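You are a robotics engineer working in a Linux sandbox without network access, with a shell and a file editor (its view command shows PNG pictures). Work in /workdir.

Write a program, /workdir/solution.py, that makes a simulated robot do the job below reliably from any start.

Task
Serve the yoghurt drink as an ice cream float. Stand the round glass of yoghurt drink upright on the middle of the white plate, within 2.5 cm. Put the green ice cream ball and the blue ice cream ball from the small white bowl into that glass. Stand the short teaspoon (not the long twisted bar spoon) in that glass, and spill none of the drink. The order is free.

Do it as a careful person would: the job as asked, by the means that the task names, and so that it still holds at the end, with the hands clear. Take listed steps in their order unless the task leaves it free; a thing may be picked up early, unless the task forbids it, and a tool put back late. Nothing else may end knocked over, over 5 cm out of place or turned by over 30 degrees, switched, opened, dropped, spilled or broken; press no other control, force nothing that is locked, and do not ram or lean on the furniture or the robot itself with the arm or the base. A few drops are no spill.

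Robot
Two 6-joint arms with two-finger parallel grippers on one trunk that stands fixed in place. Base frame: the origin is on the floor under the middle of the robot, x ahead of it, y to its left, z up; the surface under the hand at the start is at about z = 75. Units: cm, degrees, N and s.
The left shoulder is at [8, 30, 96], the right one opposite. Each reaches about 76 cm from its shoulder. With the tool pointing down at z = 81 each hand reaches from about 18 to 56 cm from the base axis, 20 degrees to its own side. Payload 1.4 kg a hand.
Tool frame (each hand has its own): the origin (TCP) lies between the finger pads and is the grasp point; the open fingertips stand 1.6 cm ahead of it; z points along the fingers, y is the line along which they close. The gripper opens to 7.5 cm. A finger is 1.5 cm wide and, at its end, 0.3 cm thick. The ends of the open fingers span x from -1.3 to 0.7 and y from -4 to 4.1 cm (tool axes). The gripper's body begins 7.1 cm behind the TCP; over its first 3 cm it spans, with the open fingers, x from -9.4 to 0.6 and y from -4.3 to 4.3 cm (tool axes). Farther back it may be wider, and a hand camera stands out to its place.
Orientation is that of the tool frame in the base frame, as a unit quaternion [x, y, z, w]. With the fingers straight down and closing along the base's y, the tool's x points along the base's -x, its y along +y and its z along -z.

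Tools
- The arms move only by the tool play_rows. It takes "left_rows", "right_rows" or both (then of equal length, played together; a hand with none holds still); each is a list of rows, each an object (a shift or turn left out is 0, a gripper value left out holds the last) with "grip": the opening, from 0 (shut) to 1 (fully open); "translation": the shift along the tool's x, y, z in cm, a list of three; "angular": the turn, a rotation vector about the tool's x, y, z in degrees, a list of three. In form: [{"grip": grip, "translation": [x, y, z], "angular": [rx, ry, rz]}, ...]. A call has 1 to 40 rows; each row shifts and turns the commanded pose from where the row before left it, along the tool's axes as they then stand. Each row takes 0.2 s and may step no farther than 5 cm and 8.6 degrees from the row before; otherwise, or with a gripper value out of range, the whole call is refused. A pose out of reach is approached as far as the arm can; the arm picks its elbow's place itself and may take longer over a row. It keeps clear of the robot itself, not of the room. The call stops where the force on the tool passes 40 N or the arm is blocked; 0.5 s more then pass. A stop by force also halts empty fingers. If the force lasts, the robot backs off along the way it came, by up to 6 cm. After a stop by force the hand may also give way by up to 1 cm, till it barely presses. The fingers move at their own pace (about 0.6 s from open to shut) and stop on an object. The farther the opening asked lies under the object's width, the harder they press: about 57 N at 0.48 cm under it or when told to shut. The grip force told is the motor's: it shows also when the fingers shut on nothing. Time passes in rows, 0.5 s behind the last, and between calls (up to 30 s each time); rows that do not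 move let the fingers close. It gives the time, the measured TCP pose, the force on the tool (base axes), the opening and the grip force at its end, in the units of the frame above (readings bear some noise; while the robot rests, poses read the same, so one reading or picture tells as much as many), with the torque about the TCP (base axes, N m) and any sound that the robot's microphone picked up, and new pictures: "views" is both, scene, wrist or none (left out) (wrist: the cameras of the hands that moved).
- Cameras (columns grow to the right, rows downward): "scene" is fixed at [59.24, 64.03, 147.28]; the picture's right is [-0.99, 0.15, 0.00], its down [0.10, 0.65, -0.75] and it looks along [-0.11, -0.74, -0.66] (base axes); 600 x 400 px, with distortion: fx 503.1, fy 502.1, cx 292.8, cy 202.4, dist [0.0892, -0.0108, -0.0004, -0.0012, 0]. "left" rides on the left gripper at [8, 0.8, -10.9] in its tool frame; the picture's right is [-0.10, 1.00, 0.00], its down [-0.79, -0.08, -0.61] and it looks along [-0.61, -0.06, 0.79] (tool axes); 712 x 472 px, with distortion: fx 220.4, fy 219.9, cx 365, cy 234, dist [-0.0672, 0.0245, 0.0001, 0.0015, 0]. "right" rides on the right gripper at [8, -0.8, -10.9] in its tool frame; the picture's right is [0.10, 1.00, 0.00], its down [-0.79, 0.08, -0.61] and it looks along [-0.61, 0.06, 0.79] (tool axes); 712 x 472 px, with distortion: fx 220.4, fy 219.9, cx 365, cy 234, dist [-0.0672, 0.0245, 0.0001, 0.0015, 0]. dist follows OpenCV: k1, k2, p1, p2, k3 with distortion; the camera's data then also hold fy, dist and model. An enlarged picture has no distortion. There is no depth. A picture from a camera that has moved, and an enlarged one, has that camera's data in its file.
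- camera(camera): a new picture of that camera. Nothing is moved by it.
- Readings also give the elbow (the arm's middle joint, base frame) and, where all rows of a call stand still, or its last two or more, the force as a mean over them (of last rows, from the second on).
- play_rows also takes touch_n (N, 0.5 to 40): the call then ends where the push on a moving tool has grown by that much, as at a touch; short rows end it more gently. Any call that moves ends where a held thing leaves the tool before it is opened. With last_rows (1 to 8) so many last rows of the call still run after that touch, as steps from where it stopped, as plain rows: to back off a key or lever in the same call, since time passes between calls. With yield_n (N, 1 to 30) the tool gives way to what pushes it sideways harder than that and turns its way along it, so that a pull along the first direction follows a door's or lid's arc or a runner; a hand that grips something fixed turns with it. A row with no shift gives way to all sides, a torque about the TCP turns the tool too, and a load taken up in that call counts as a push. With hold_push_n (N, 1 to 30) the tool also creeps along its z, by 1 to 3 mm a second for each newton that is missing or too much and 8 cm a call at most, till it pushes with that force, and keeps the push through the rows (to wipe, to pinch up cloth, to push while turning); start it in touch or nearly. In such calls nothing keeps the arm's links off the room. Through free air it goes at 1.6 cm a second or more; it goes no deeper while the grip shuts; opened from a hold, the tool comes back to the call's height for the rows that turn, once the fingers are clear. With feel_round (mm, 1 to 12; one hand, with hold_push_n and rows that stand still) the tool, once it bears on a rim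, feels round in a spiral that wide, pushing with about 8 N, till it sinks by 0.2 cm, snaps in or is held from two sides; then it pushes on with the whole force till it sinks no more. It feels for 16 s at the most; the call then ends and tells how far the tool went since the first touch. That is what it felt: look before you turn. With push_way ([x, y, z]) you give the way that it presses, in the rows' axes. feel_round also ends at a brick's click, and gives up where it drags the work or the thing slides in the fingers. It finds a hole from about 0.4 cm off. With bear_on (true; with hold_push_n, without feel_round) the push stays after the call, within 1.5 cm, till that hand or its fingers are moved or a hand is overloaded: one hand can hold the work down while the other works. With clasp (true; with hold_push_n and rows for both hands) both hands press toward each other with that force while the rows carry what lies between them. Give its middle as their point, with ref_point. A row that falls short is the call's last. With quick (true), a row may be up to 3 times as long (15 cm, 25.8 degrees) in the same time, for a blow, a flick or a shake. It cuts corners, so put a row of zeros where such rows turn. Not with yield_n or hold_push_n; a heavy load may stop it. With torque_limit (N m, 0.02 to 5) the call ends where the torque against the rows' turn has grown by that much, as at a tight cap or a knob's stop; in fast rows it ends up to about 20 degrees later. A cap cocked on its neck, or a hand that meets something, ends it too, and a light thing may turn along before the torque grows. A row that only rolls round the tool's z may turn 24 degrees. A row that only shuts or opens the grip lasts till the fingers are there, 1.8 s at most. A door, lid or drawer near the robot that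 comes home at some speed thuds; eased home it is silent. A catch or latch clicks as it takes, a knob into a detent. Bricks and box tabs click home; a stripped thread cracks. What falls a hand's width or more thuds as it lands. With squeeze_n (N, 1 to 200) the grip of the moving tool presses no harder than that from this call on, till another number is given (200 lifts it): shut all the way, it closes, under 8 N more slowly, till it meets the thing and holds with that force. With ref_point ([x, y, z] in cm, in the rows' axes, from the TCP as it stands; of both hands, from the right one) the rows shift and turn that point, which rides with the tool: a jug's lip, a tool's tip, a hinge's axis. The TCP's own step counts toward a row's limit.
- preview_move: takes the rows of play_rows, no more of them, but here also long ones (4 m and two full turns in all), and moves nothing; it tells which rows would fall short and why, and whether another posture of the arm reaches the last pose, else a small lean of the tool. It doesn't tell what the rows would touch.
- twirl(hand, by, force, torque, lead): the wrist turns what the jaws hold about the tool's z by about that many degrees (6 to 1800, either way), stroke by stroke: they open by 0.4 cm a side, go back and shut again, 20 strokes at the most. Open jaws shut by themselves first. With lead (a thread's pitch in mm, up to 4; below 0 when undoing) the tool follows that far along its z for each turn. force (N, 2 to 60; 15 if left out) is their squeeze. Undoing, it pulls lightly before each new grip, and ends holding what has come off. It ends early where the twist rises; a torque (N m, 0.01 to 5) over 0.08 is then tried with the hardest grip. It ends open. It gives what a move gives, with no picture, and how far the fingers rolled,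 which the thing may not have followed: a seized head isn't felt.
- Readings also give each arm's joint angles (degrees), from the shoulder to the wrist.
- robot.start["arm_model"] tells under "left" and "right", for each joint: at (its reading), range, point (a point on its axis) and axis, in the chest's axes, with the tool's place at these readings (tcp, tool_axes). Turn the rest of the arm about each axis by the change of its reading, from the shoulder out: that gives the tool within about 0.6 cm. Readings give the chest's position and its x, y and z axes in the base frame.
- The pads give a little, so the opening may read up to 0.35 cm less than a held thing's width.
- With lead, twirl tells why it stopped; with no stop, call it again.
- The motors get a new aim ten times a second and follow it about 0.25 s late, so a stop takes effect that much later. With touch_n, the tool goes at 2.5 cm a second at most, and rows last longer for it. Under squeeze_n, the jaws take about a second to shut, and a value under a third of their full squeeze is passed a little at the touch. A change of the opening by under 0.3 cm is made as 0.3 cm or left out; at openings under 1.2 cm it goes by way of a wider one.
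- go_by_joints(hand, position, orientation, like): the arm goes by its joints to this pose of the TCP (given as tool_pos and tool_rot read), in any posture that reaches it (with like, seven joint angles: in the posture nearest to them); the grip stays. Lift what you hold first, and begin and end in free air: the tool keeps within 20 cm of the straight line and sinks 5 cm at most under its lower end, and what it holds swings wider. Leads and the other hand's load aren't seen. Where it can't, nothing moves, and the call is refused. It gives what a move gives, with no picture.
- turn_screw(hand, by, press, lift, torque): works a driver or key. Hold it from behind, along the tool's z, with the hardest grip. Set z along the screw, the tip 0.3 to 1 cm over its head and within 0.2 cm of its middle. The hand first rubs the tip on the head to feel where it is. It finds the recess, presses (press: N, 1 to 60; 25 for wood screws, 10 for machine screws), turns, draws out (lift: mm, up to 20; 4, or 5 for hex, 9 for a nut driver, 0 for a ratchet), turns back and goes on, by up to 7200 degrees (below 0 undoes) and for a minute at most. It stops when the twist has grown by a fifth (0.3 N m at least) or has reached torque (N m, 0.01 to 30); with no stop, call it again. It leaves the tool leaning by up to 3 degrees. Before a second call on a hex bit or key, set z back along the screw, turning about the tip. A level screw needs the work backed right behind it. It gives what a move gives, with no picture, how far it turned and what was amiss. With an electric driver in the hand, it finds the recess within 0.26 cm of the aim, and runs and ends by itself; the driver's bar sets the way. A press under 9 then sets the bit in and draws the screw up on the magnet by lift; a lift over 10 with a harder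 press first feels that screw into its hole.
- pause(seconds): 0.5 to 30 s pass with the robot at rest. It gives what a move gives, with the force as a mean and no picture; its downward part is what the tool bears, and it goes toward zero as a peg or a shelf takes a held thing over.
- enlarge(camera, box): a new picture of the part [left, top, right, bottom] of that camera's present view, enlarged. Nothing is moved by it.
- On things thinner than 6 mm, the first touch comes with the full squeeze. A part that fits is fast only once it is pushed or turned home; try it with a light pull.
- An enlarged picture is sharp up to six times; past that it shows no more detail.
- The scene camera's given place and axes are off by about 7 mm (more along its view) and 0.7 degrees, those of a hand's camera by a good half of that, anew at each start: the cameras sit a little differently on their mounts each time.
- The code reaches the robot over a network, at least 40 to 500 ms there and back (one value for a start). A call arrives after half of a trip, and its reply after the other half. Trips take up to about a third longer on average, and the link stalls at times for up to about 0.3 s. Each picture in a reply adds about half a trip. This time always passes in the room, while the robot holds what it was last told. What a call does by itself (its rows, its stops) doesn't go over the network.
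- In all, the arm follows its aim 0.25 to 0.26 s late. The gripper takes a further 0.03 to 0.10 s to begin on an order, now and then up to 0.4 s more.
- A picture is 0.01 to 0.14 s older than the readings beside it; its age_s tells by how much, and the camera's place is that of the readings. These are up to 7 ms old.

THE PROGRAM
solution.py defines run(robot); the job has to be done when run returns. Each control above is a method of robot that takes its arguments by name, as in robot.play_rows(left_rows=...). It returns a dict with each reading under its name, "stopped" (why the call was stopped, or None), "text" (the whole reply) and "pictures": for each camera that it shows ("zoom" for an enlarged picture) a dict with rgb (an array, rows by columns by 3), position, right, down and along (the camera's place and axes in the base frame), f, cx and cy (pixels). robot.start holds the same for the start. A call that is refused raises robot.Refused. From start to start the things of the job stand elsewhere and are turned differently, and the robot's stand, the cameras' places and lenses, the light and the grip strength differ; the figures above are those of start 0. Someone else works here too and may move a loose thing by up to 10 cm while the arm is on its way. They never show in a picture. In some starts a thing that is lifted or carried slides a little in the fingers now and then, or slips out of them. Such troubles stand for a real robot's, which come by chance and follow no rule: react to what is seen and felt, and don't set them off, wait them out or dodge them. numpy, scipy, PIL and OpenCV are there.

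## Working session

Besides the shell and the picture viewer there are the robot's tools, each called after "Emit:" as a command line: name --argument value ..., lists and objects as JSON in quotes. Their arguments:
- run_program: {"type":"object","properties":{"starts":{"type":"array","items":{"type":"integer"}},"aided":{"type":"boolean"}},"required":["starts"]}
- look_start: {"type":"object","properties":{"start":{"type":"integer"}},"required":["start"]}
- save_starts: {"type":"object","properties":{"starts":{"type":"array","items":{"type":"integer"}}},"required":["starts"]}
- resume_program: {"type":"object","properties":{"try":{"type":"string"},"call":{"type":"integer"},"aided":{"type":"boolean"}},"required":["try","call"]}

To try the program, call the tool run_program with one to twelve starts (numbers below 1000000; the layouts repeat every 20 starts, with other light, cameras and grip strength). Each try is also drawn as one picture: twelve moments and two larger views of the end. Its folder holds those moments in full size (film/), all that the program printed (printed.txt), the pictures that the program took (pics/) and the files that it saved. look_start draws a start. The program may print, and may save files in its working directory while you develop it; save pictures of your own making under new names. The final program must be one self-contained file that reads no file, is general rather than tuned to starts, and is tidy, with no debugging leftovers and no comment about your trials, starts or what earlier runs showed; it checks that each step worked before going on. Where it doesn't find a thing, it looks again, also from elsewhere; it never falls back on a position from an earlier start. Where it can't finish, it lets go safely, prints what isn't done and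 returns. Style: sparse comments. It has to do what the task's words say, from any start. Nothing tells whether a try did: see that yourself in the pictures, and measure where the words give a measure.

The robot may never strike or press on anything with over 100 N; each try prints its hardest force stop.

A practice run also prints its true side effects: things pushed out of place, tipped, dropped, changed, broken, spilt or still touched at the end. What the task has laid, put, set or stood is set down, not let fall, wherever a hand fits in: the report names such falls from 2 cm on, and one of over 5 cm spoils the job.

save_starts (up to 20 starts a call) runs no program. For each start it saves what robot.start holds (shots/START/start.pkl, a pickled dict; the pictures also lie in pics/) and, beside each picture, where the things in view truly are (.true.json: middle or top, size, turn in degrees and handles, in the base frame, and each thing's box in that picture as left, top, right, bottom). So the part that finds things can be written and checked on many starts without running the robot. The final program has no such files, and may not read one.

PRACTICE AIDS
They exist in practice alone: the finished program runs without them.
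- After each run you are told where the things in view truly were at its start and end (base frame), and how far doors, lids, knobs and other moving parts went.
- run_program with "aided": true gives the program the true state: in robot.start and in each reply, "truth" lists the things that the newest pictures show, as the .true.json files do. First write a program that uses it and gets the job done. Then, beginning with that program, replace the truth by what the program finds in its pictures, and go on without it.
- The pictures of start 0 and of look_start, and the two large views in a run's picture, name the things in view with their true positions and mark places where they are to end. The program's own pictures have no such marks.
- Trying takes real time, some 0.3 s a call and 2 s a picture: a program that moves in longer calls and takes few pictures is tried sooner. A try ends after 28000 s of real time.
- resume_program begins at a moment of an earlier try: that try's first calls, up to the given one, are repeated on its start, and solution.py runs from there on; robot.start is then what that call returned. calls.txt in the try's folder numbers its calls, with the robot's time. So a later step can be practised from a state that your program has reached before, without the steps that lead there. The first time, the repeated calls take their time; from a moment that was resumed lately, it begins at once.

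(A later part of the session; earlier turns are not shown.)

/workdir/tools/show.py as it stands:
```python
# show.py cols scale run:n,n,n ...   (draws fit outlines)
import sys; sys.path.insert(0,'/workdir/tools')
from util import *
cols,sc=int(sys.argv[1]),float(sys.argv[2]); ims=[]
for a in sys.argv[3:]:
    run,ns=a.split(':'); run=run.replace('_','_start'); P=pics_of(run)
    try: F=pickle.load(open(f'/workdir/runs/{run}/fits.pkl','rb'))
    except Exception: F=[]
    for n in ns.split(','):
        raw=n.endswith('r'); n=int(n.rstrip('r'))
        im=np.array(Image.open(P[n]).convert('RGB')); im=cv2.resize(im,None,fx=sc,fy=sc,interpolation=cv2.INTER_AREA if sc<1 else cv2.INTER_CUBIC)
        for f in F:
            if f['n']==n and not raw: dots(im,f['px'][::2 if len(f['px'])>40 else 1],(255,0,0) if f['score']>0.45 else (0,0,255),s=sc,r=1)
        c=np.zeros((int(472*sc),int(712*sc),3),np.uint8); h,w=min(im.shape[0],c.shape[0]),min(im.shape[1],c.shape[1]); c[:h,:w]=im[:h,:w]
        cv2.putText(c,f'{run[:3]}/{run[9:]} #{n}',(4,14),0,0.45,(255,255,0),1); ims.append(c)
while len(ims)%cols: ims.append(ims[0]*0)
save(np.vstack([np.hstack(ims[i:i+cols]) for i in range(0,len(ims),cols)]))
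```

```bash
cd /workdir && for s in 11 2 ; do echo "=== $s"; awk '/guess spoon/{f=1} f' runs/011_start$s/moves.txt | cut -c1-200 | head -110; done
```

```text
=== 11
[97 150s] guess spoon 0.74 [20.2 -1.8] d=[-1.6 -0.2]
    . 98 r n=22 p=[ 18.91  -5.32 102.48] lag=[ 0.16  0.16 -0.13] [-0.1  0.2 -0.4] F=[1.8, 3.6, 3.0] w=7.5 0.0  
    . 99 r n=4 p=[19.92 -3.17 91.94] lag=[0.07 0.19 0.31] [ 0.4 -0.5 -0.1] F=[2.5, 1.7, 2.6] w=7.5 0.0  
[100 161s] fit spoon [21.36  2.53 75.  ] 276 score 0.83 d=[-0.44  4.13  0.  ] 1 tcp [19.98 -3.17 91.89]
[100 161s] turn spoon right 1 -12 -20 [4 4 0]
    . 101 r n=8 p=[21.65  1.51 86.52] lag=[-0.1  -0.13  0.11] [ 0.1 -0.4 -0.2] F=[-4.8, -5.8, -0.8] w=4.5 0.0  
[102 167s] fit spoon [20.86  1.65 75.  ] -84 score 0.79 d=[-0.94  3.25  0.  ] 1 tcp [21.69  1.57 86.4 ]
    . 103 r n=7 p=[21.4   1.06 80.27] lag=[0.05 0.15 0.47] [ 0.5 -0.3  0.2] F=[-3.0, -3.0, 1.8] w=3.31 0.1  
[104 169s] fit spoon [20.86  1.15 75.  ] -83 score 0.79 d=[-0.94  2.75  0.  ] 2 tcp [21.46  1.11 80.21]
    . 105 r n=3 p=[21.19  0.38 77.92] lag=[-0.03  0.26  0.48] [ 0.6 -0.5 -0.4] F=[-0.6, -0.9, 1.1] w=3.31 0.2  
    . 106 r n=2 p=[21.31  0.23 77.44] lag=[0.04 0.17 0.4 ] [ 0.5 -0.4 -0.3] F=[-1.5, -1.5, 2.7] w=3.31 0.1  
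    . 107 r n=2 p=[21.24  0.22 77.25] lag=[-0.    0.13  0.61] [ 0.4 -0.4 -0. ] F=[-1.3, -1.8, 3.6] w=3.29 0.1  
    . 108 r n=2 p=[21.26  0.23 77.21] lag=[0.   0.1  0.97] [ 0.4 -0.4  0. ] F=[-1.2, -1.3, 6.5] w=3.29 0.1  
    . 109 r n=2 p=[21.24  0.22 77.17] lag=[-0.02  0.07  1.33] [ 0.4 -0.4  0. ] F=[-1.6, -3.5, 6.8] w=3.29 0.0  
[109 175s] spoon touch True [-0.03 -0.06  0.76]
    . 111 r n=6 p=[21.65  0.59 76.92] lag=[0.39 0.44 1.08] [ 1.  -1.1 -0.2] F=[0.4, 0.0, 6.6] w=0.55 33.7  
    . 113 r n=5 p=[21.11 -0.37 79.75] lag=[-0.15 -0.52 -0.67] [-0.9  0.1 -0.1] F=[0.0, -0.4, -2.6] w=0.55 33.9  
    . 114 r n=6 p=[25.4   6.19 82.37] lag=[-0.18  0.1   0.29] [ 0.9 -0.2  0.5] F=[-3.4, -5.3, -0.4] w=0.55 33.6  
    . 115 r n=2 p=[25.51  6.42 80.73] lag=[-0.07  0.33  0.65] [ 1.1 -0.3  0.5] F=[-1.1, -0.5, 2.2] w=0.55 33.9  
    . 116 r n=2 p=[25.53  5.92 80.18] lag=[-0.    0.23  0.5 ] [ 0.8 -0.   0.1] F=[-0.3, 0.3, 1.2] w=0.55 34.7  
    . 117 r n=2 p=[25.38  5.67 79.72] lag=[-0.09  0.19  0.44] [ 0.6 -0.   0.1] F=[-3.7, -3.1, 1.6] w=0.55 34.0  
    . 118 r n=2 p=[25.47  5.63 79.43] lag=[-0.03  0.22  0.55] [ 0.9 -0.2  0.1] F=[-0.3, 0.6, 1.7] w=0.55 34.6  
    . 119 r n=2 p=[25.48  5.54 79.07] lag=[0.01 0.17 0.59] [ 0.8 -0.1  0.1] F=[0.1, 0.4, 1.6] w=0.55 34.1  
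    . 120 r n=2 p=[25.49  5.6  78.63] lag=[0.05 0.21 0.55] [ 0.8 -0.1  0.1] F=[0.1, 0.0, 2.2] w=0.55 33.9  
    . 121 r n=2 p=[25.44  5.54 78.18] lag=[0.04 0.17 0.5 ] [ 0.8 -0.1  0.1] F=[-0.5, -0.8, 1.0] w=0.55 33.9  
    . 122 r n=2 p=[25.43  5.63 77.8 ] lag=[0.04 0.25 0.52] [ 0.8 -0.1  0.1] F=[-0.4, 0.1, 2.4] w=0.55 34.0  
    . 123 r n=2 p=[25.46  5.57 77.39] lag=[0.07 0.23 0.51] [ 0.8 -0.1  0.1] F=[0.0, -0.8, 2.3] w=0.55 34.1  
    . 124 r n=2 p=[25.44  5.55 77.2 ] lag=[0.07 0.21 0.72] [ 0.9 -0.2  0.1] F=[-0.5, -0.2, 2.0] w=0.55 33.8  
    . 125 r n=2 p=[25.41  5.57 77.1 ] lag=[0.05 0.22 1.02] [ 0.8 -0.1  0.1] F=[-1.4, -1.7, 4.8] w=0.55 34.1  
    . 126 r n=2 p=[25.4   5.58 77.07] lag=[0.03 0.24 1.39] [ 0.8 -0.1  0.1] F=[-0.9, -2.1, 6.7] w=0.55 33.8  
    . 127 r n=4 p=[24.26  5.72 77.43] lag=[-1.11  0.38  1.75] [0.9 2.7 0.4] F=[-2.9, -1.2, 8.0] w=3.7 0.1  
    . 128 r n=11 p=[25.04  5.05 85.55] lag=[-0.33 -0.29 -0.7 ] [-0.7  1.2  0. ] F=[0.0, 0.1, -2.3] w=3.74 0.0  
    . 129 r n=4 p=[24.02  2.37 93.27] lag=[ 0.29 -0.09 -0.23] [-0.2  0.5  0.1] F=[4.7, 7.6, 1.5] w=7.5 0.1  
[130 199s] fit spoon [26.05  7.94 75.  ] 258 score 0.79 d=[-0.35  4.34  0.3 ] 1 tcp [24.09  2.39 93.27]
[130 199s] spoon plan left z [-0.09 -0.41 -0.91] slant 25
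    . 131 r n=5 p=[ 19.12  -5.81 102.32] lag=[-0.13 -0.06 -0.29] [-0.1  0.4  0.1] F=[-0.6, -2.0, -3.1] w=7.5 0.0  
    . 132 r n=22 p=[ 24.1  -51.41 102.44] lag=[ 0.34 -0.22 -0.17] [0.1 0.3 0.7] F=[3.2, -2.8, 2.8] w=7.5 0.0  
    . 133 l n=14 p=[ 32.29  21.6  102.54] lag=[-0.01  0.16 -0.07] [-0.1  0.3  0. ] F=[-0.5, 0.4, -1.3] w=7.5 0.0  
    . 134 l n=20 p=[27.02 11.69 86.71] lag=[0.17 0.   0.01] [ 0.5  0.1 -0.2] F=[3.3, -0.4, -0.2] w=3.25 0.0  
[135 217s] fit spoon [26.3   4.06 75.  ] -102 score 0.8 d=[-0.1   0.46  0.3 ] 1 tcp [27.03 11.66 86.7 ]
    . 136 l n=8 p=[27.09  7.68 80.54] lag=[ 0.16 -0.13  0.34] [-0.5 -0.5 -0.2] F=[0.4, 0.6, 2.0] w=3.25 0.1  
[137 219s] fit spoon [26.18  3.56 75.  ] -102 score 0.79 d=[-0.22 -0.04  0.3 ] 1 tcp [27.09  7.66 80.53]
    . 138 l n=3 p=[26.96  7.33 78.14] lag=[ 0.15 -0.11  0.28] [-0.5 -0.5 -0.1] F=[-0.7, 1.2, 3.1] w=3.25 0.2  
    . 139 l n=2 p=[26.91  7.33 77.72] lag=[ 0.09 -0.1   0.26] [-0.4 -0.2 -0.1] F=[-1.1, 1.4, 1.0] w=3.25 0.0  
    . 140 l n=2 p=[26.91  7.3  77.34] lag=[ 0.05 -0.12  0.28] [-0.5 -0.2 -0.2] F=[0.4, -0.2, 1.6] w=3.25 0.0  
    . 141 l n=2 p=[26.93  7.32 76.94] lag=[ 0.03 -0.11  0.28] [-0.4 -0.2 -0.1] F=[0.2, 1.0, 1.9] w=3.25 0.0  
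    . 142 l n=2 p=[26.97  7.31 76.79] lag=[ 0.05 -0.12  0.53] [-0.5 -0.3 -0.1] F=[-1.6, 1.6, 5.2] w=3.23 0.1  
    . 143 l n=2 p=[26.93  7.28 76.76] lag=[ 0.01 -0.15  0.9 ] [-1.3  0.1 -0.1] F=[-2.9, 3.8, 8.6] w=3.21 0.0  
[143 226s] spoon touch True [-0.04 -0.03  0.06]
    . 145 l n=6 p=[27.17  7.2  76.75] lag=[ 0.25 -0.23  0.89] [-1.7 -0.2  0.2] F=[-0.5, 2.4, 7.1] w=0.7 45.2  
    . 147 l n=13 p=[26.68  7.54 85.84] lag=[-0.24  0.11 -2.27] [ 0.1  0.8 -0.1] F=[0.2, 0.4, -1.0] w=0.0 41.8 stopped in row 11 (left hand): the held thing left the tool; the commanded pose is now the
[148 234s] trouble the left arm stopped: stopped in row 11 (left hand): the held thing left the tool; the commanded pose is now the measured one
    . 149 l n=3 p=[26.49  7.65 87.63] lag=[-0.19  0.11 -0.37] [ 0.4  0.6 -0.1] F=[1.4, -0.4, -2.8] w=0.0 41.2  
    . 150 l n=27 p=[30.36 -4.   93.67] lag=[-0.07  0.06  0.17] [-0.3 -0.1  0.6] F=[-2.3, 3.5, -1.1] w=7.49 0.1  
[151 241s] fit glass [33.16 -9.62 76.22] tilt [2.2 1.7] score 0.69  d=[-0.34  0.08  0.62] tcp [30.34 -4.   93.64]
[151 241s] afloat [0.68, 0.66] handle 0.83 ['blue', 'glass', 'green', 'spoon']
[151 241s] fit plate [ 33.89 -10.23  75.47] tilt [-0.5 -0.9] score 0.78  d=[-0.11 -0.23  0.47] tcp [30.34 -4.   93.64]
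[151 241s] off the middle [-0.73  0.61  0.75]
    . 152 l n=6 p=[ 22.2    7.35 102.44] lag=[ 0.08 -0.18 -0.17] [-0.   0.   0.1] F=[3.5, -2.4, 2.3] w=7.49 0.0  
    . 153 l n=21 p=[ 23.8   51.2  102.63] lag=[0.02 0.04 0.02] [ 0.5  0.4 -0.3] F=[0.5, -0.7, 0.3] w=7.49 0.0  
[153 249s] spent {'play_rows': (111, 1009), 'camera': (41, 103), 'pause': (1, 7)} 1162
=== 2
[120 246s] guess spoon 0.69 [42.4 15.2] d=[ 0.2 -2.5]
    . 121 l n=14 p=[ 31.97  20.96 102.37] lag=[-0.16  0.   -0.25] [0.  0.4 0.5] F=[-0.9, 0.6, -1.5] w=7.5 0.1  
    . 122 l n=5 p=[39.56 18.4  92.16] lag=[ 0.18 -0.05  0.53] [-0.3 -0.4  0.3] F=[-1.6, 1.4, 2.0] w=7.5 0.1  
[123 257s] fit spoon [43.84 16.55 75.  ] 162 score 0.62 d=[ 1.64 -1.15  0.  ] -5 tcp [39.61 18.41 92.19]
[123 257s] turn spoon left 1 0 -40 [0 0 0]
    . 124 l n=3 p=[43.14 16.76 86.92] lag=[-0.13  0.03  0.32] [-0.5 -1.1 -0.2] F=[-3.6, 2.1, 0.6] w=3.23 0.0  
[125 263s] fit spoon [42.97 16.67 75.  ] 164 score 0.69 d=[ 0.77 -1.03  0.  ] -2 tcp [43.13 16.8  86.96]
    . 126 l n=7 p=[42.8  16.85 80.45] lag=[0.28 0.04 0.67] [-0.4 -0.9 -0.4] F=[-1.1, 0.0, 1.5] w=3.23 0.1  
[127 267s] fit spoon [30.47  4.17 75.  ] 156 score 0.0 d=[-12.03  -7.53   0.4 ] -14 tcp [42.81 16.8  80.45]
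[127 267s] trouble the teaspoon is not where it was
    . 128 l n=8 p=[42.12 16.96 86.44] lag=[-0.4   0.15 -0.89] [ 0.2  0.9 -0.5] F=[0.1, 1.8, -2.6] w=3.23 0.1  
    . 129 l n=3 p=[39.41 17.91 91.41] lag=[-0.23  0.04 -0.22] [0.2 0.6 0.4] F=[4.7, -1.3, 0.4] w=7.5 0.0  
[130 272s] fit spoon [42.97 10.17 75.  ] 168 score 0.57 d=[ 0.47 -1.53  0.4 ] -3 tcp [39.44 17.92 91.39]
[130 272s] spoon plan left z [-0.16 -0.35 -0.92] slant 5
    . 131 l n=6 p=[46.12 10.08 86.73] lag=[-0.13 -0.03  0.21] [ 0.4 -0.7 -0.6] F=[-13.0, 4.2, -1.1] w=3.24 0.0  
[132 278s] fit spoon [43.84 10.8  75.  ] 166 score 0.8 d=[ 1.34 -0.9   0.4 ] -6 tcp [46.27 10.08 86.85]
    . 133 l n=7 p=[47.26 10.6  80.35] lag=[-0.   -0.01  0.53] [ 0.2 -0.3  0.2] F=[1.4, -0.9, 0.8] w=3.24 0.1  
[134 282s] fit spoon [43.22 11.42 75.  ] 162 score 0.77 d=[ 0.72 -0.28  0.4 ] -8 tcp [47.26 10.59 80.3 ]
    . 135 l n=3 p=[46.3  11.   77.44] lag=[-0.2  -0.05 -0.05] [0.  0.2 0. ] F=[6.6, -2.0, -1.7] w=3.24 0.0  
    . 136 l n=2 p=[46.62 10.98 77.53] lag=[ 0.01 -0.09  0.44] [-0.2 -0.5  0.1] F=[-6.9, 1.3, 1.7] w=3.24 0.0  
    . 137 l n=2 p=[46.61 10.99 77.15] lag=[ 0.07 -0.11  0.46] [-0.2 -0.5  0. ] F=[2.1, -0.5, 1.4] w=3.23 0.0  
    . 138 l n=2 p=[46.66 11.03 77.13] lag=[ 0.19 -0.1   0.84] [-0.2 -0.5  0. ] F=[5.4, -1.2, 2.9] w=3.23 0.2  
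    . 139 l n=2 p=[46.64 10.98 77.1 ] lag=[ 0.27 -0.16  1.21] [-0.2 -0.6  0.1] F=[0.4, -0.3, 5.2] w=3.23 0.0  
[139 290s] spoon touch True [ 0.15 -0.06  0.57]
    . 141 l n=6 p=[46.59 11.08 76.73] lag=[ 0.22 -0.06  0.84] [-0.2 -0.2  0.1] F=[-3.2, 1.2, 2.3] w=0.04 0.3  
[141 294s] trouble the teaspoon was missed
    . 142 l n=12 p=[48.01 10.6  87.17] lag=[ 1.64 -0.54  0.01] [-1.6 -4.7 -0. ] F=[-9.7, 2.9, -1.9] w=0.03 0.0  
    . 143 l n=10 p=[24.3  -0.32 91.75] lag=[ 0.06 -0.04 -0.18] [0.2 0.4 0.2] F=[4.4, -6.2, 1.4] w=7.47 0.0  
[144 300s] fit glass [25.95 -6.45 76.09] tilt [4.7 0.5] score 0.63  d=[-0.55 -2.05  0.49] tcp [24.22 -0.13 91.53]
[144 300s] afloat [0.06, 0.6] handle 0.78 ['blue', 'glass']
[144 300s] fit plate [26.18 -6.58 75.63] tilt [ 0. -0.] score 0.75  d=[-0.62 -1.78  0.63] tcp [24.22 -0.13 91.53]
[144 300s] off the middle [-0.24  0.13  0.46]
    . 145 l n=8 p=[39.86 12.98 91.64] lag=[-0.19 -0.02  0.01] [-0.2 -0.4 -0.5] F=[-4.2, 1.8, -1.0] w=7.47 0.1  
[146 305s] fit spoon [43.72 10.17 75.  ] 162 score 0.64 d=[ 1.32 -1.33  0.1 ] -5 tcp [39.92 12.97 91.73]
[146 305s] turn spoon left 1 0 -40 [0 0 0]
    . 147 l n=3 p=[43.19 10.54 86.84] lag=[0.04 0.18 0.24] [-0.6 -0.6 -0.1] F=[-9.5, 5.0, -1.6] w=4.96 0.1  
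[148 310s] fit spoon [42.72 10.3  75.  ] 164 score 0.69 d=[ 0.32 -1.2   0.1 ] -2 tcp [43.2  10.53 86.78]
    . 149 l n=7 p=[42.4  10.45 80.55] lag=[0.31 0.17 0.69] [-0.6 -0.7 -0. ] F=[2.5, -0.3, 1.5] w=3.17 0.1  
[150 314s] fit spoon [42.47 10.3  75.  ] 162 score 0.52 d=[ 0.07 -1.2   0.1 ] -6 tcp [42.39 10.45 80.55]
    . 151 l n=3 p=[42.01 10.3  78.14] lag=[ 0.42 -0.02  0.73] [-0.6 -0.7  0.4] F=[-1.4, 1.1, 2.3] w=3.17 0.1  
    . 152 l n=2 p=[41.92 10.39 77.71] lag=[ 0.4  -0.04  0.7 ] [-0.5 -0.6  0.3] F=[0.1, 0.7, 2.0] w=3.17 0.1  
    . 153 l n=2 p=[41.91 10.4  77.29] lag=[ 0.4  -0.09  0.68] [-0.5 -0.7  0.3] F=[-1.0, 0.1, 2.7] w=3.17 0.0  
    . 154 l n=2 p=[41.88 10.48 76.88] lag=[ 0.38 -0.06  0.67] [-0.5 -0.7  0.3] F=[2.0, -1.4, 0.3] w=3.17 0.1  
    . 155 l n=2 p=[41.86 10.45 76.69] lag=[ 0.35 -0.1   0.88] [-0.5 -0.7  0.2] F=[2.1, -1.7, 2.2] w=3.17 0.0  
    . 156 l n=2 p=[41.83 10.41 76.65] lag=[ 0.3  -0.16  1.24] [-0.5 -0.7  0.2] F=[-3.6, 3.5, 4.9] w=3.17 0.1  
    . 157 l n=2 p=[41.91 10.48 76.62] lag=[ 0.34 -0.14  1.61] [-0.6 -0.8  0.2] F=[-2.6, 2.3, 5.8] w=3.17 0.0  
[157 325s] spoon touch True [ 0.01 -0.01  0.02]
    . 159 l n=6 p=[41.89 10.06 76.58] lag=[ 0.32 -0.56  1.57] [-1.5 -0.6  0.1] F=[1.3, -0.4, 6.0] w=0.53 29.8  
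    . 161 l n=5 p=[41.21 10.62 79.12] lag=[-0.36 -0.   -0.81] [0.  0.8 0.1] F=[0.8, 0.2, -2.1] w=0.53 30.4  
    . 162 l n=8 p=[43.93 10.7  82.74] lag=[0.17 0.02 0.33] [-0.3 -0.5  0.6] F=[2.6, -1.1, -0.1] w=0.53 29.4  
    . 163 l n=2 p=[44.07 10.66 81.03] lag=[ 0.31 -0.02  0.62] [-0.4 -0.8  0.6] F=[0.6, -0.3, 1.1] w=0.53 30.0  
    . 164 l n=2 p=[43.51 10.87 80.2 ] lag=[0.15 0.17 0.19] [-0.2 -0.1  0.5] F=[2.8, -1.1, -0.3] w=0.53 30.5  
    . 165 l n=2 p=[43.48 10.59 80.  ] lag=[0.18 0.01 0.39] [-0.4 -0.4  0.2] F=[1.0, -0.9, 1.0] w=0.53 29.8  
    . 166 l n=2 p=[43.48 10.58 79.75] lag=[ 0.23 -0.06  0.54] [-0.5 -0.6  0.2] F=[1.9, 0.7, 1.5] w=0.53 30.0  
    . 167 l n=2 p=[43.4  10.66 79.4 ] lag=[ 0.2  -0.04  0.59] [-0.5 -0.6  0.2] F=[1.0, -0.1, 0.1] w=0.53 29.8  
    . 168 l n=2 p=[43.37 10.73 78.89] lag=[0.17 0.01 0.48] [-0.4 -0.4  0.3] F=[-4.8, 2.6, 2.5] w=0.53 30.1  
    . 169 l n=2 p=[43.48 10.63 78.5 ] lag=[ 0.27 -0.06  0.49] [-0.5 -0.6  0.3] F=[-2.4, 1.4, 2.1] w=0.53 30.1  
    . 170 l n=2 p=[43.34 10.64 78.2 ] lag=[ 0.18 -0.08  0.59] [-0.5 -0.6  0.2] F=[1.1, 0.2, 0.2] w=0.53 30.0  
    . 171 l n=2 p=[43.4  10.6  77.87] lag=[ 0.2  -0.14  0.66] [-0.5 -0.6  0.2] F=[0.3, -1.0, 1.6] w=0.53 29.8  
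    . 172 l n=2 p=[43.34 10.62 77.38] lag=[ 0.14 -0.17  0.57] [-0.5 -0.6  0.2] F=[-1.1, 1.0, 0.7] w=0.53 30.0  
    . 173 l n=2 p=[43.35 10.7  76.95] lag=[ 0.12 -0.13  0.54] [-0.3 -0.6  0.4] F=[-1.6, 0.8, 1.8] w=0.53 29.5  
    . 174 l n=2 p=[43.31 10.7  76.66] lag=[ 0.05 -0.12  0.65] [-0.3 -0.5  0.2] F=[-2.4, 1.6, 1.8] w=0.53 29.9  
    . 175 l n=2 p=[43.31 10.7  76.57] lag=[-0.01 -0.11  0.96] [-0.3 -0.5  0.4] F=[-5.3, 3.2, 3.9] w=0.53 29.9  
    . 176 l n=2 p=[43.36 10.74 76.54] lag=[-0.01 -0.06  1.33] [-0.3 -0.2  0.4] F=[-6.1, 3.3, 4.1] w=0.53 30.0  
    . 177 l n=4 p=[42.8  10.4  76.54] lag=[-0.57 -0.4   1.33] [-0.5  0.9 -0.2] F=[-6.6, 1.0, 4.7] w=3.7 0.1  
    . 178 l n=12 p=[42.98 10.69 85.78] lag=[-0.39 -0.11 -0.89] [0.2 1.2 0.1] F=[0.5, -0.1, -1.9] w=3.72 0.2  
    . 179 l n=7 p=[40.16 12.25 93.17] lag=[-0.1  -0.06 -0.33] [ 0.5  0.6 -0.3] F=[7.1, -4.4, 0.9] w=7.5 0.1  
[180 361s] fit spoon [44.77 10.31 75.  ] 120 score 0.69 d=[ 1.37 -1.09  0.3 ] -5 tcp [40.19 12.23 93.16]
[180 361s] spoon plan right z [-0.05  0.46 -0.89] slant 25
    . 181 l n=5 p=[ 30.51  17.34 102.52] lag=[-0.06  0.03 -0.1 ] [ 0.   0.3 -0.2] F=[2.5, -0.9, 1.1] w=7.5 0.0  
    . 182 l n=15 p=[ 23.81  51.39 102.67] lag=[0.03 0.22 0.05] [ 0.2  0.  -0.6] F=[3.4, 3.2, 1.6] w=7.5 0.1  
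    . 183 r n=16 p=[ 29.91 -16.   102.45] lag=[ 0.17 -0.14 -0.17] [0.1 0.3 0.1] F=[2.7, 1.3, 0.9] w=7.5 0.1  
    . 184 r n=19 p=[46.27  6.57 86.86] lag=[-0.11 -0.24  0.19] [-0.6 -0.3 -0.1] F=[-6.8, -3.5, 0.4] w=3.3 0.1  
[185 380s] fit spoon [44.15 11.56 75.  ] 125 score 0.8 d=[0.75 0.16 0.3 ] 0 tcp [46.37  6.52 86.86]
    . 186 r n=7 p=[46.21  8.13 80.31] lag=[ 0.04 -0.33  0.34] [-0.2 -0.3 -0.5] F=[-11.1, -6.9, 1.6] w=3.3 0.2  
[187 383s] fit spoon [43.9  11.81 75.  ] 126 score 0.8 d=[0.5  0.41 0.3 ] 1 tcp [46.34  8.11 80.36]
    . 188 r n=3 p=[45.88  8.56 78.18] lag=[ 0.06 -0.27  0.35] [-0.4 -0.2 -0.7] F=[-0.9, -1.2, 1.9] w=3.3 0.0  
    . 189 r n=2 p=[45.95  8.58 77.87] lag=[ 0.14 -0.21  0.44] [-0.2 -0.3 -0.7] F=[-4.4, -2.9, 2.7] w=3.3 0.0  
    . 190 r n=2 p=[46.01  8.51 77.56] lag=[ 0.25 -0.23  0.53] [-0.3 -0.3 -0.6] F=[-0.1, 0.4, 0.6] w=3.3 0.0  
    . 191 r n=2 p=[46.06  8.67 77.21] lag=[ 0.39 -0.06  0.58] [ 0.1 -0.8 -0.5] F=[0.9, 0.4, 2.1] w=3.3 0.1  
    . 192 r n=2 p=[45.99  8.65 77.  ] lag=[0.43 0.02 0.77] [ 0.3 -0.6 -0.5] F=[4.0, 0.9, 1.6] w=3.3 0.1  
    . 193 r n=2 p=[45.98  8.64 76.99] lag=[0.5  0.1  1.16] [ 0.9 -0.5 -0.6] F=[4.4, 1.5, 3.7] w=3.3 0.0  
    . 194 r n=2 p=[45.98  8.63 76.96] lag=[0.57 0.17 1.53] [ 1.2 -0.3 -0.6] F=[2.9, -0.1, 3.3] w=3.3 0.0  
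[194 394s] spoon touch True [0.12 0.13 0.29]
    . 196 r n=6 p=[45.91  8.65 76.7 ] lag=[0.5  0.19 1.27] [ 1.6 -0.5 -0.4] F=[-4.4, -3.3, 1.7] w=0.73 40.1  
    . 198 r n=13 p=[45.29  8.16 84.63] lag=[-0.12 -0.3  -3.1 ] [-0.1  1.4 -0.3] F=[0.4, -0.8, 0.1] w=0.0 46.0 stopped in row 11 (right hand): the held thing left the tool; the commanded pose is now th
[199 404s] trouble the right arm stopped: stopped in row 11 (right hand): the held thing left the tool; the commanded pose is now the measured one
    . 200 r n=4 p=[45.05  7.96 86.83] lag=[-0.24 -0.19 -1.17] [-0.7  1.2 -0. ] F=[-0.2, -0.5, -2.4] w=0.0 46.3  
    . 201 r n=21 p=[ 22.67 -10.07  93.38] lag=[-0.06  0.18 -0.12] [-0.3  0.8 -0.4] F=[2.8, 2.7, 0.8] w=7.5 0.0  
[202 411s] fit glass [26.61 -4.9  75.62] tilt [-1.1  1.9] score 0.63  d=[ 0.11 -0.5   0.02] tcp [ 22.59 -10.12  93.35]
[202 411s] afloat [0.07, 0.73] handle 0.88 ['blue', 'glass', 'spoon']
[202 411s] fit plate [27.08 -4.97 74.81] tilt [ 1.  -0.3] score 0.77  d=[ 0.28 -0.17 -0.19] tcp [ 22.59 -10.12  93.35]
[202 411s] off the middle [-0.48  0.07  0.81]
    . 203 r n=4 p=[ 23.69  -8.98 102.61] lag=[-0.17 -0.07 -0.01] [ 0.1  0.1 -0.1] F=[-1.7, -3.2, -4.1] w=7.5 0.1  
    . 204 r n=20 p=[ 23.71 -51.12 102.68] lag=[-0.05  0.05  0.06] [-0.1  0.1  0.1] F=[-2.7, 3.5, -3.8] w=7.5 0.1  
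[204 420s] spent {'play_rows': (143, 1824), 'camera': (60, 235), 'pause': (1, 7)} 2132
```

```bash
cd /workdir && for s in 0 9 15 16 19 4 6; do echo "=== $s"; awk '/guess spoon/{f=1} f' runs/011_start$s/moves.txt | grep -A4 -E 'spoon plan|turn spoon|spoon touch' | grep -v 'fit spoon' | awk '/spoon plan|turn spoon/{print} /spoon touch/{print; getline; print; getline; print; getline; print}' | cut -c1-170; grep 'TRUE spoon' runs/011_start$s/moves.txt; done
```

```text
=== 0
[102 185s] spoon plan left z [ 0.31  0.34 -0.89] slant 25
[111 204s] spoon touch True [-0.09  0.21  0.57]
    . 113 l n=6 p=[34.04 18.6  76.99] lag=[ 0.43 -0.05  0.69] [ 0.  -1.4 -0.1] F=[-2.3, 0.9, 5.7] w=0.67 39.5  
    . 115 l n=13 p=[33.54 19.07 87.94] lag=[-0.07  0.42 -0.37] [ 0.9  0.3 -0. ] F=[-0.4, 0.0, -3.1] w=0.67 39.9  
    . 116 l n=33 p=[30.86  5.74 97.54] lag=[ 0.05  0.23 -0.1 ] [ 0.9  0.2 -0.3] F=[1.1, 0.2, -0.6] w=0.67 39.9  
[117 218s]    TRUE spoon [30.8, 5.5, 94.5] yaw 132.0 tilt 75 [87.6, 101.5]
[120 222s]    TRUE spoon [33.8, 3.7, 95.0] yaw 134.0 tilt 75 [88.1, 102.0]
[122 224s]    TRUE spoon [36.5, 1.3, 94.7] yaw 134.0 tilt 75 [87.7, 101.6]
[131 234s]    TRUE spoon [36.7, 1.1, 89.7] yaw 133.0 tilt 76 [82.8, 96.7]
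[146 253s]    TRUE spoon [36.5, 1.4, 82.8] yaw 132.0 tilt 71 [75.9, 89.6]
=== 9
[134 240s] spoon plan left z [-0.25 -0.34 -0.91] slant 25
[144 258s] spoon touch True [-0.01 -0.07  0.23]
    . 146 l n=6 p=[26.94 17.69 76.93] lag=[ 0.42 -0.26  0.94] [-1.1 -0.4  0.4] F=[-0.7, 1.2, 6.8] w=0.69 48.2  
    . 148 l n=13 p=[26.3  17.96 87.66] lag=[-0.22  0.01 -0.4 ] [0.2 0.6 0.1] F=[-0.7, -1.1, -2.8] w=0.17 29.5  
    . 149 l n=31 p=[41.6  16.44 97.51] lag=[-0.12  0.13  0.14] [-0.3  0.4  0.5] F=[-1.6, 1.2, -0.5] w=0.17 29.8  
[150 271s]    TRUE spoon [41.5, 16.5, 93.9] yaw 140.0 tilt 96 [86.8, 101.0]
[155 276s]    TRUE spoon [45.6, 15.1, 93.3] yaw 140.0 tilt 96 [86.2, 100.4]
[158 279s]    TRUE spoon [49.3, 13.9, 93.3] yaw 139.0 tilt 96 [86.3, 100.4]
[166 288s]    TRUE spoon [49.2, 13.9, 88.8] yaw 140.0 tilt 96 [81.7, 95.9]
[179 303s]    TRUE spoon [49.5, 13.9, 82.8] yaw 136.0 tilt 96 [75.7, 90.0]
=== 15
[105 179s] turn spoon left -1 0 60 [0 0 0]
[116 195s] spoon touch True [-0.   -0.01 -0.09]
    . 118 l n=6 p=[28.69 31.46 76.5 ] lag=[0.54 0.11 1.04] [-0.  -0.8  0.3] F=[-1.4, 0.7, 12.5] w=0.58 33.5  
    . 120 l n=5 p=[27.93 31.34 80.03] lag=[-0.22 -0.01 -0.43] [-0.2  0.4  0.3] F=[0.3, 1.1, -2.3] w=0.56 31.6  
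    . 121 l n=13 p=[29.97 30.99 81.77] lag=[ 0.28  0.02 -0.26] [-0.1  0.1 -0.7] F=[3.4, -0.1, -1.8] w=0.56 31.7  
[137 225s] spoon plan left z [ 0.13  0.4  -0.91] slant 25
[147 244s] spoon touch True [ 0.03 -0.02  0.08]
    . 149 l n=6 p=[28.62 27.87 76.74] lag=[ 0.82 -0.33  0.65] [ 0.4 -2.2 -0.7] F=[-2.9, -1.6, 6.7] w=0.18 32.4  
    . 151 l n=13 p=[27.74 28.43 88.  ] lag=[-0.06  0.23 -0.35] [ 0.6  0.3 -0.3] F=[0.9, 0.0, -3.1] w=0.18 32.2  
    . 152 l n=31 p=[32.86  8.76 97.67] lag=[-0.22  0.5  -0.58] [1.  0.5 0.4] F=[0.4, 0.7, -1.9] w=0.18 32.6  
[153 257s]    TRUE spoon [32.8, 9.4, 93.5] yaw 158.0 tilt 97 [86.4, 100.5]
[155 260s]    TRUE spoon [36.6, 4.5, 94.5] yaw 159.0 tilt 97 [87.4, 101.5]
[157 263s]    TRUE spoon [39.3, 2.3, 93.9] yaw 158.0 tilt 97 [86.8, 100.9]
[166 273s]    TRUE spoon [39.4, 2.2, 89.0] yaw 159.0 tilt 97 [81.9, 96.0]
[180 291s]    TRUE spoon [39.6, 2.0, 82.8] yaw 162.0 tilt 97 [75.7, 89.9]
=== 16
[103 173s] spoon plan left z [-0.25  0.29 -0.92] slant 5
[112 190s] spoon touch True [ 0.01 -0.11  0.78]
    . 114 l n=6 p=[26.35 20.57 76.79] lag=[ 0.27 -0.27  0.65] [-0.2 -0.7 -0.3] F=[-0.4, -2.1, 4.9] w=0.18 31.0  
    . 116 l n=13 p=[25.98 20.91 88.  ] lag=[-0.1   0.07 -0.35] [ 0.1  0.4 -0.2] F=[-0.1, -0.3, -3.0] w=0.18 30.8  
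    . 117 l n=34 p=[36.81  6.58 97.85] lag=[-0.08 -0.09  0.04] [ 0.4  0.  -0.2] F=[-0.4, 0.6, 1.8] w=0.18 30.2  
[118 204s]    TRUE spoon [36.4, 6.9, 94.9] yaw 120.0 tilt 97 [87.9, 101.9]
[123 208s]    TRUE spoon [40.3, 4.2, 94.5] yaw 120.0 tilt 97 [87.5, 101.5]
[128 213s]    TRUE spoon [43.7, 1.7, 94.4] yaw 120.0 tilt 97 [87.4, 101.4]
[136 222s]    TRUE spoon [43.7, 1.7, 89.6] yaw 120.0 tilt 97 [82.6, 96.6]
[155 250s]    TRUE spoon [37.4, 6.3, 93.0] yaw 122.0 tilt 96 [86.0, 100.0]
[158 253s]    TRUE spoon [41.4, 3.9, 93.7] yaw 122.0 tilt 96 [86.6, 100.7]
[161 256s]    TRUE spoon [44.2, 1.9, 94.5] yaw 121.0 tilt 96 [87.5, 101.5]
[169 265s]    TRUE spoon [44.0, 1.9, 89.7] yaw 121.0 tilt 96 [82.6, 96.7]
[188 293s]    TRUE spoon [37.0, 6.3, 93.2] yaw 121.0 tilt 96 [86.2, 100.2]
[190 295s]    TRUE spoon [41.0, 4.1, 93.7] yaw 122.0 tilt 96 [86.7, 100.7]
[193 298s]    TRUE spoon [44.1, 1.9, 94.5] yaw 121.0 tilt 96 [87.5, 101.6]
[201 307s]    TRUE spoon [44.0, 2.0, 89.8] yaw 121.0 tilt 96 [82.8, 96.8]
[215 323s]    TRUE spoon [43.8, 2.1, 83.1] yaw 119.0 tilt 97 [76.1, 90.2]
=== 19
[101 185s] spoon plan left z [-0.05 -0.38 -0.92] slant 5
[110 200s] spoon touch True [-0.1   0.05  0.65]
    . 112 l n=6 p=[49.92  7.87 76.97] lag=[ 0.42 -0.22  1.16] [-1.1 -0.9  0.3] F=[-4.9, 2.5, 2.8] w=0.15 30.1  
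    . 114 l n=13 p=[49.51  8.15 87.37] lag=[ 0.01  0.06 -0.47] [-0.2  0.7  0.2] F=[-1.3, -0.4, -1.6] w=0.15 29.8  
    . 115 l n=21 p=[25.85  5.28 97.03] lag=[ 0.26  0.1  -0.24] [0.7 0.9 0.7] F=[2.7, -1.1, 0.3] w=0.15 30.0  
[116 211s]    TRUE spoon [25.3, 5.9, 92.7] yaw 82.0 tilt 93 [85.7, 99.6]
[119 214s]    TRUE spoon [26.5, 0.7, 93.0] yaw 80.0 tilt 94 [86.0, 100.0]
[121 218s]    TRUE spoon [26.9, -3.2, 92.6] yaw 80.0 tilt 93 [85.6, 99.5]
[129 227s]    TRUE spoon [26.8, -3.1, 88.0] yaw 81.0 tilt 93 [81.1, 95.0]
[147 255s]    TRUE spoon [25.1, 6.0, 92.5] yaw 82.0 tilt 93 [85.5, 99.4]
[150 258s]    TRUE spoon [26.6, 0.8, 93.0] yaw 81.0 tilt 93 [86.0, 99.9]
[152 261s]    TRUE spoon [26.9, -3.0, 92.9] yaw 81.0 tilt 93 [85.9, 99.8]
[161 271s]    TRUE spoon [26.9, -3.1, 87.8] yaw 80.0 tilt 94 [80.9, 94.8]
[178 298s]    TRUE spoon [25.2, 6.1, 92.5] yaw 83.0 tilt 92 [85.6, 99.4]
[181 302s]    TRUE spoon [26.6, 0.5, 92.9] yaw 82.0 tilt 93 [86.0, 99.8]
[183 304s]    TRUE spoon [26.9, -3.1, 92.8] yaw 82.0 tilt 93 [85.9, 99.7]
[192 314s]    TRUE spoon [26.9, -3.2, 87.8] yaw 81.0 tilt 93 [80.9, 94.7]
=== 4
[109 165s] spoon plan left z [-0.4  -0.13 -0.91] slant 25
[120 182s] spoon touch True [-0.1   0.08 -0.3 ]
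    . 122 l n=6 p=[28.92 15.1  76.41] lag=[-0.24  0.28  0.79] [ 0.5  0.6 -0.1] F=[-2.7, 0.3, 5.2] w=0.71 37.5  
    . 124 l n=13 p=[29.2  15.03 87.62] lag=[ 0.04  0.21 -0.59] [ 0.4  0.7 -0.1] F=[0.7, 0.5, -3.3] w=0.71 38.3  
    . 125 l n=29 p=[39.9  -1.48 98.42] lag=[-0.08  0.15  0.26] [-0.3  0.1  0.4] F=[-0.1, 1.5, 0.4] w=0.71 38.3  
[126 195s]    TRUE spoon [39.8, -0.8, 92.9] yaw 152.0 tilt 78 [85.8, 100.0]
[129 198s]    TRUE spoon [43.4, -4.8, 93.1] yaw 150.0 tilt 78 [86.0, 100.2]
[131 200s]    TRUE spoon [46.1, -7.6, 93.0] yaw 150.0 tilt 78 [85.9, 100.1]
[140 210s]    TRUE spoon [45.9, -7.7, 87.9] yaw 150.0 tilt 78 [80.8, 95.0]
[153 225s]    TRUE spoon [45.1, -7.1, 82.3] yaw 153.0 tilt 100 [75.6, 89.0]
=== 6
[102 182s] spoon plan left z [-0.09  0.41 -0.91] slant 25
[113 200s] spoon touch True [-0.04  0.02 -0.19]
    . 115 l n=6 p=[37.38 21.41 76.48] lag=[ 0.08 -0.04  1.16] [ 0.3 -0.1 -0.2] F=[-0.4, -0.9, 4.8] w=0.74 38.4  
    . 117 l n=13 p=[37.22 21.54 87.31] lag=[-0.08  0.09 -0.53] [ 0.6  0.6 -0.2] F=[0.0, -0.7, -2.2] w=0.74 38.8  
    . 118 l n=20 p=[24.83  9.08 97.74] lag=[0.13 0.19 0.01] [0.8 0.2 0.2] F=[3.8, -0.6, 2.5] w=0.7 38.7  
[119 212s]    TRUE spoon [24.9, 9.6, 92.9] yaw 100.0 tilt 74 [86.0, 99.9]
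[122 215s]    TRUE spoon [25.4, 3.8, 93.1] yaw 100.0 tilt 74 [86.1, 100.0]
[124 218s]    TRUE spoon [26.1, 0.2, 93.3] yaw 99.0 tilt 74 [86.3, 100.2]
[133 228s]    TRUE spoon [26.2, -0.1, 88.3] yaw 97.0 tilt 75 [81.4, 95.2]
[148 246s]    TRUE spoon [26.6, 0.7, 82.5] yaw 91.0 tilt 62 [75.9, 89.0]
```

```bash
cd /workdir && python3 tools/show.py 3 0.7 011_11:137r,144r,146r 011_2:187r,195r,197r 011_1:123r,131r,133r
```

```text
(no output)
```

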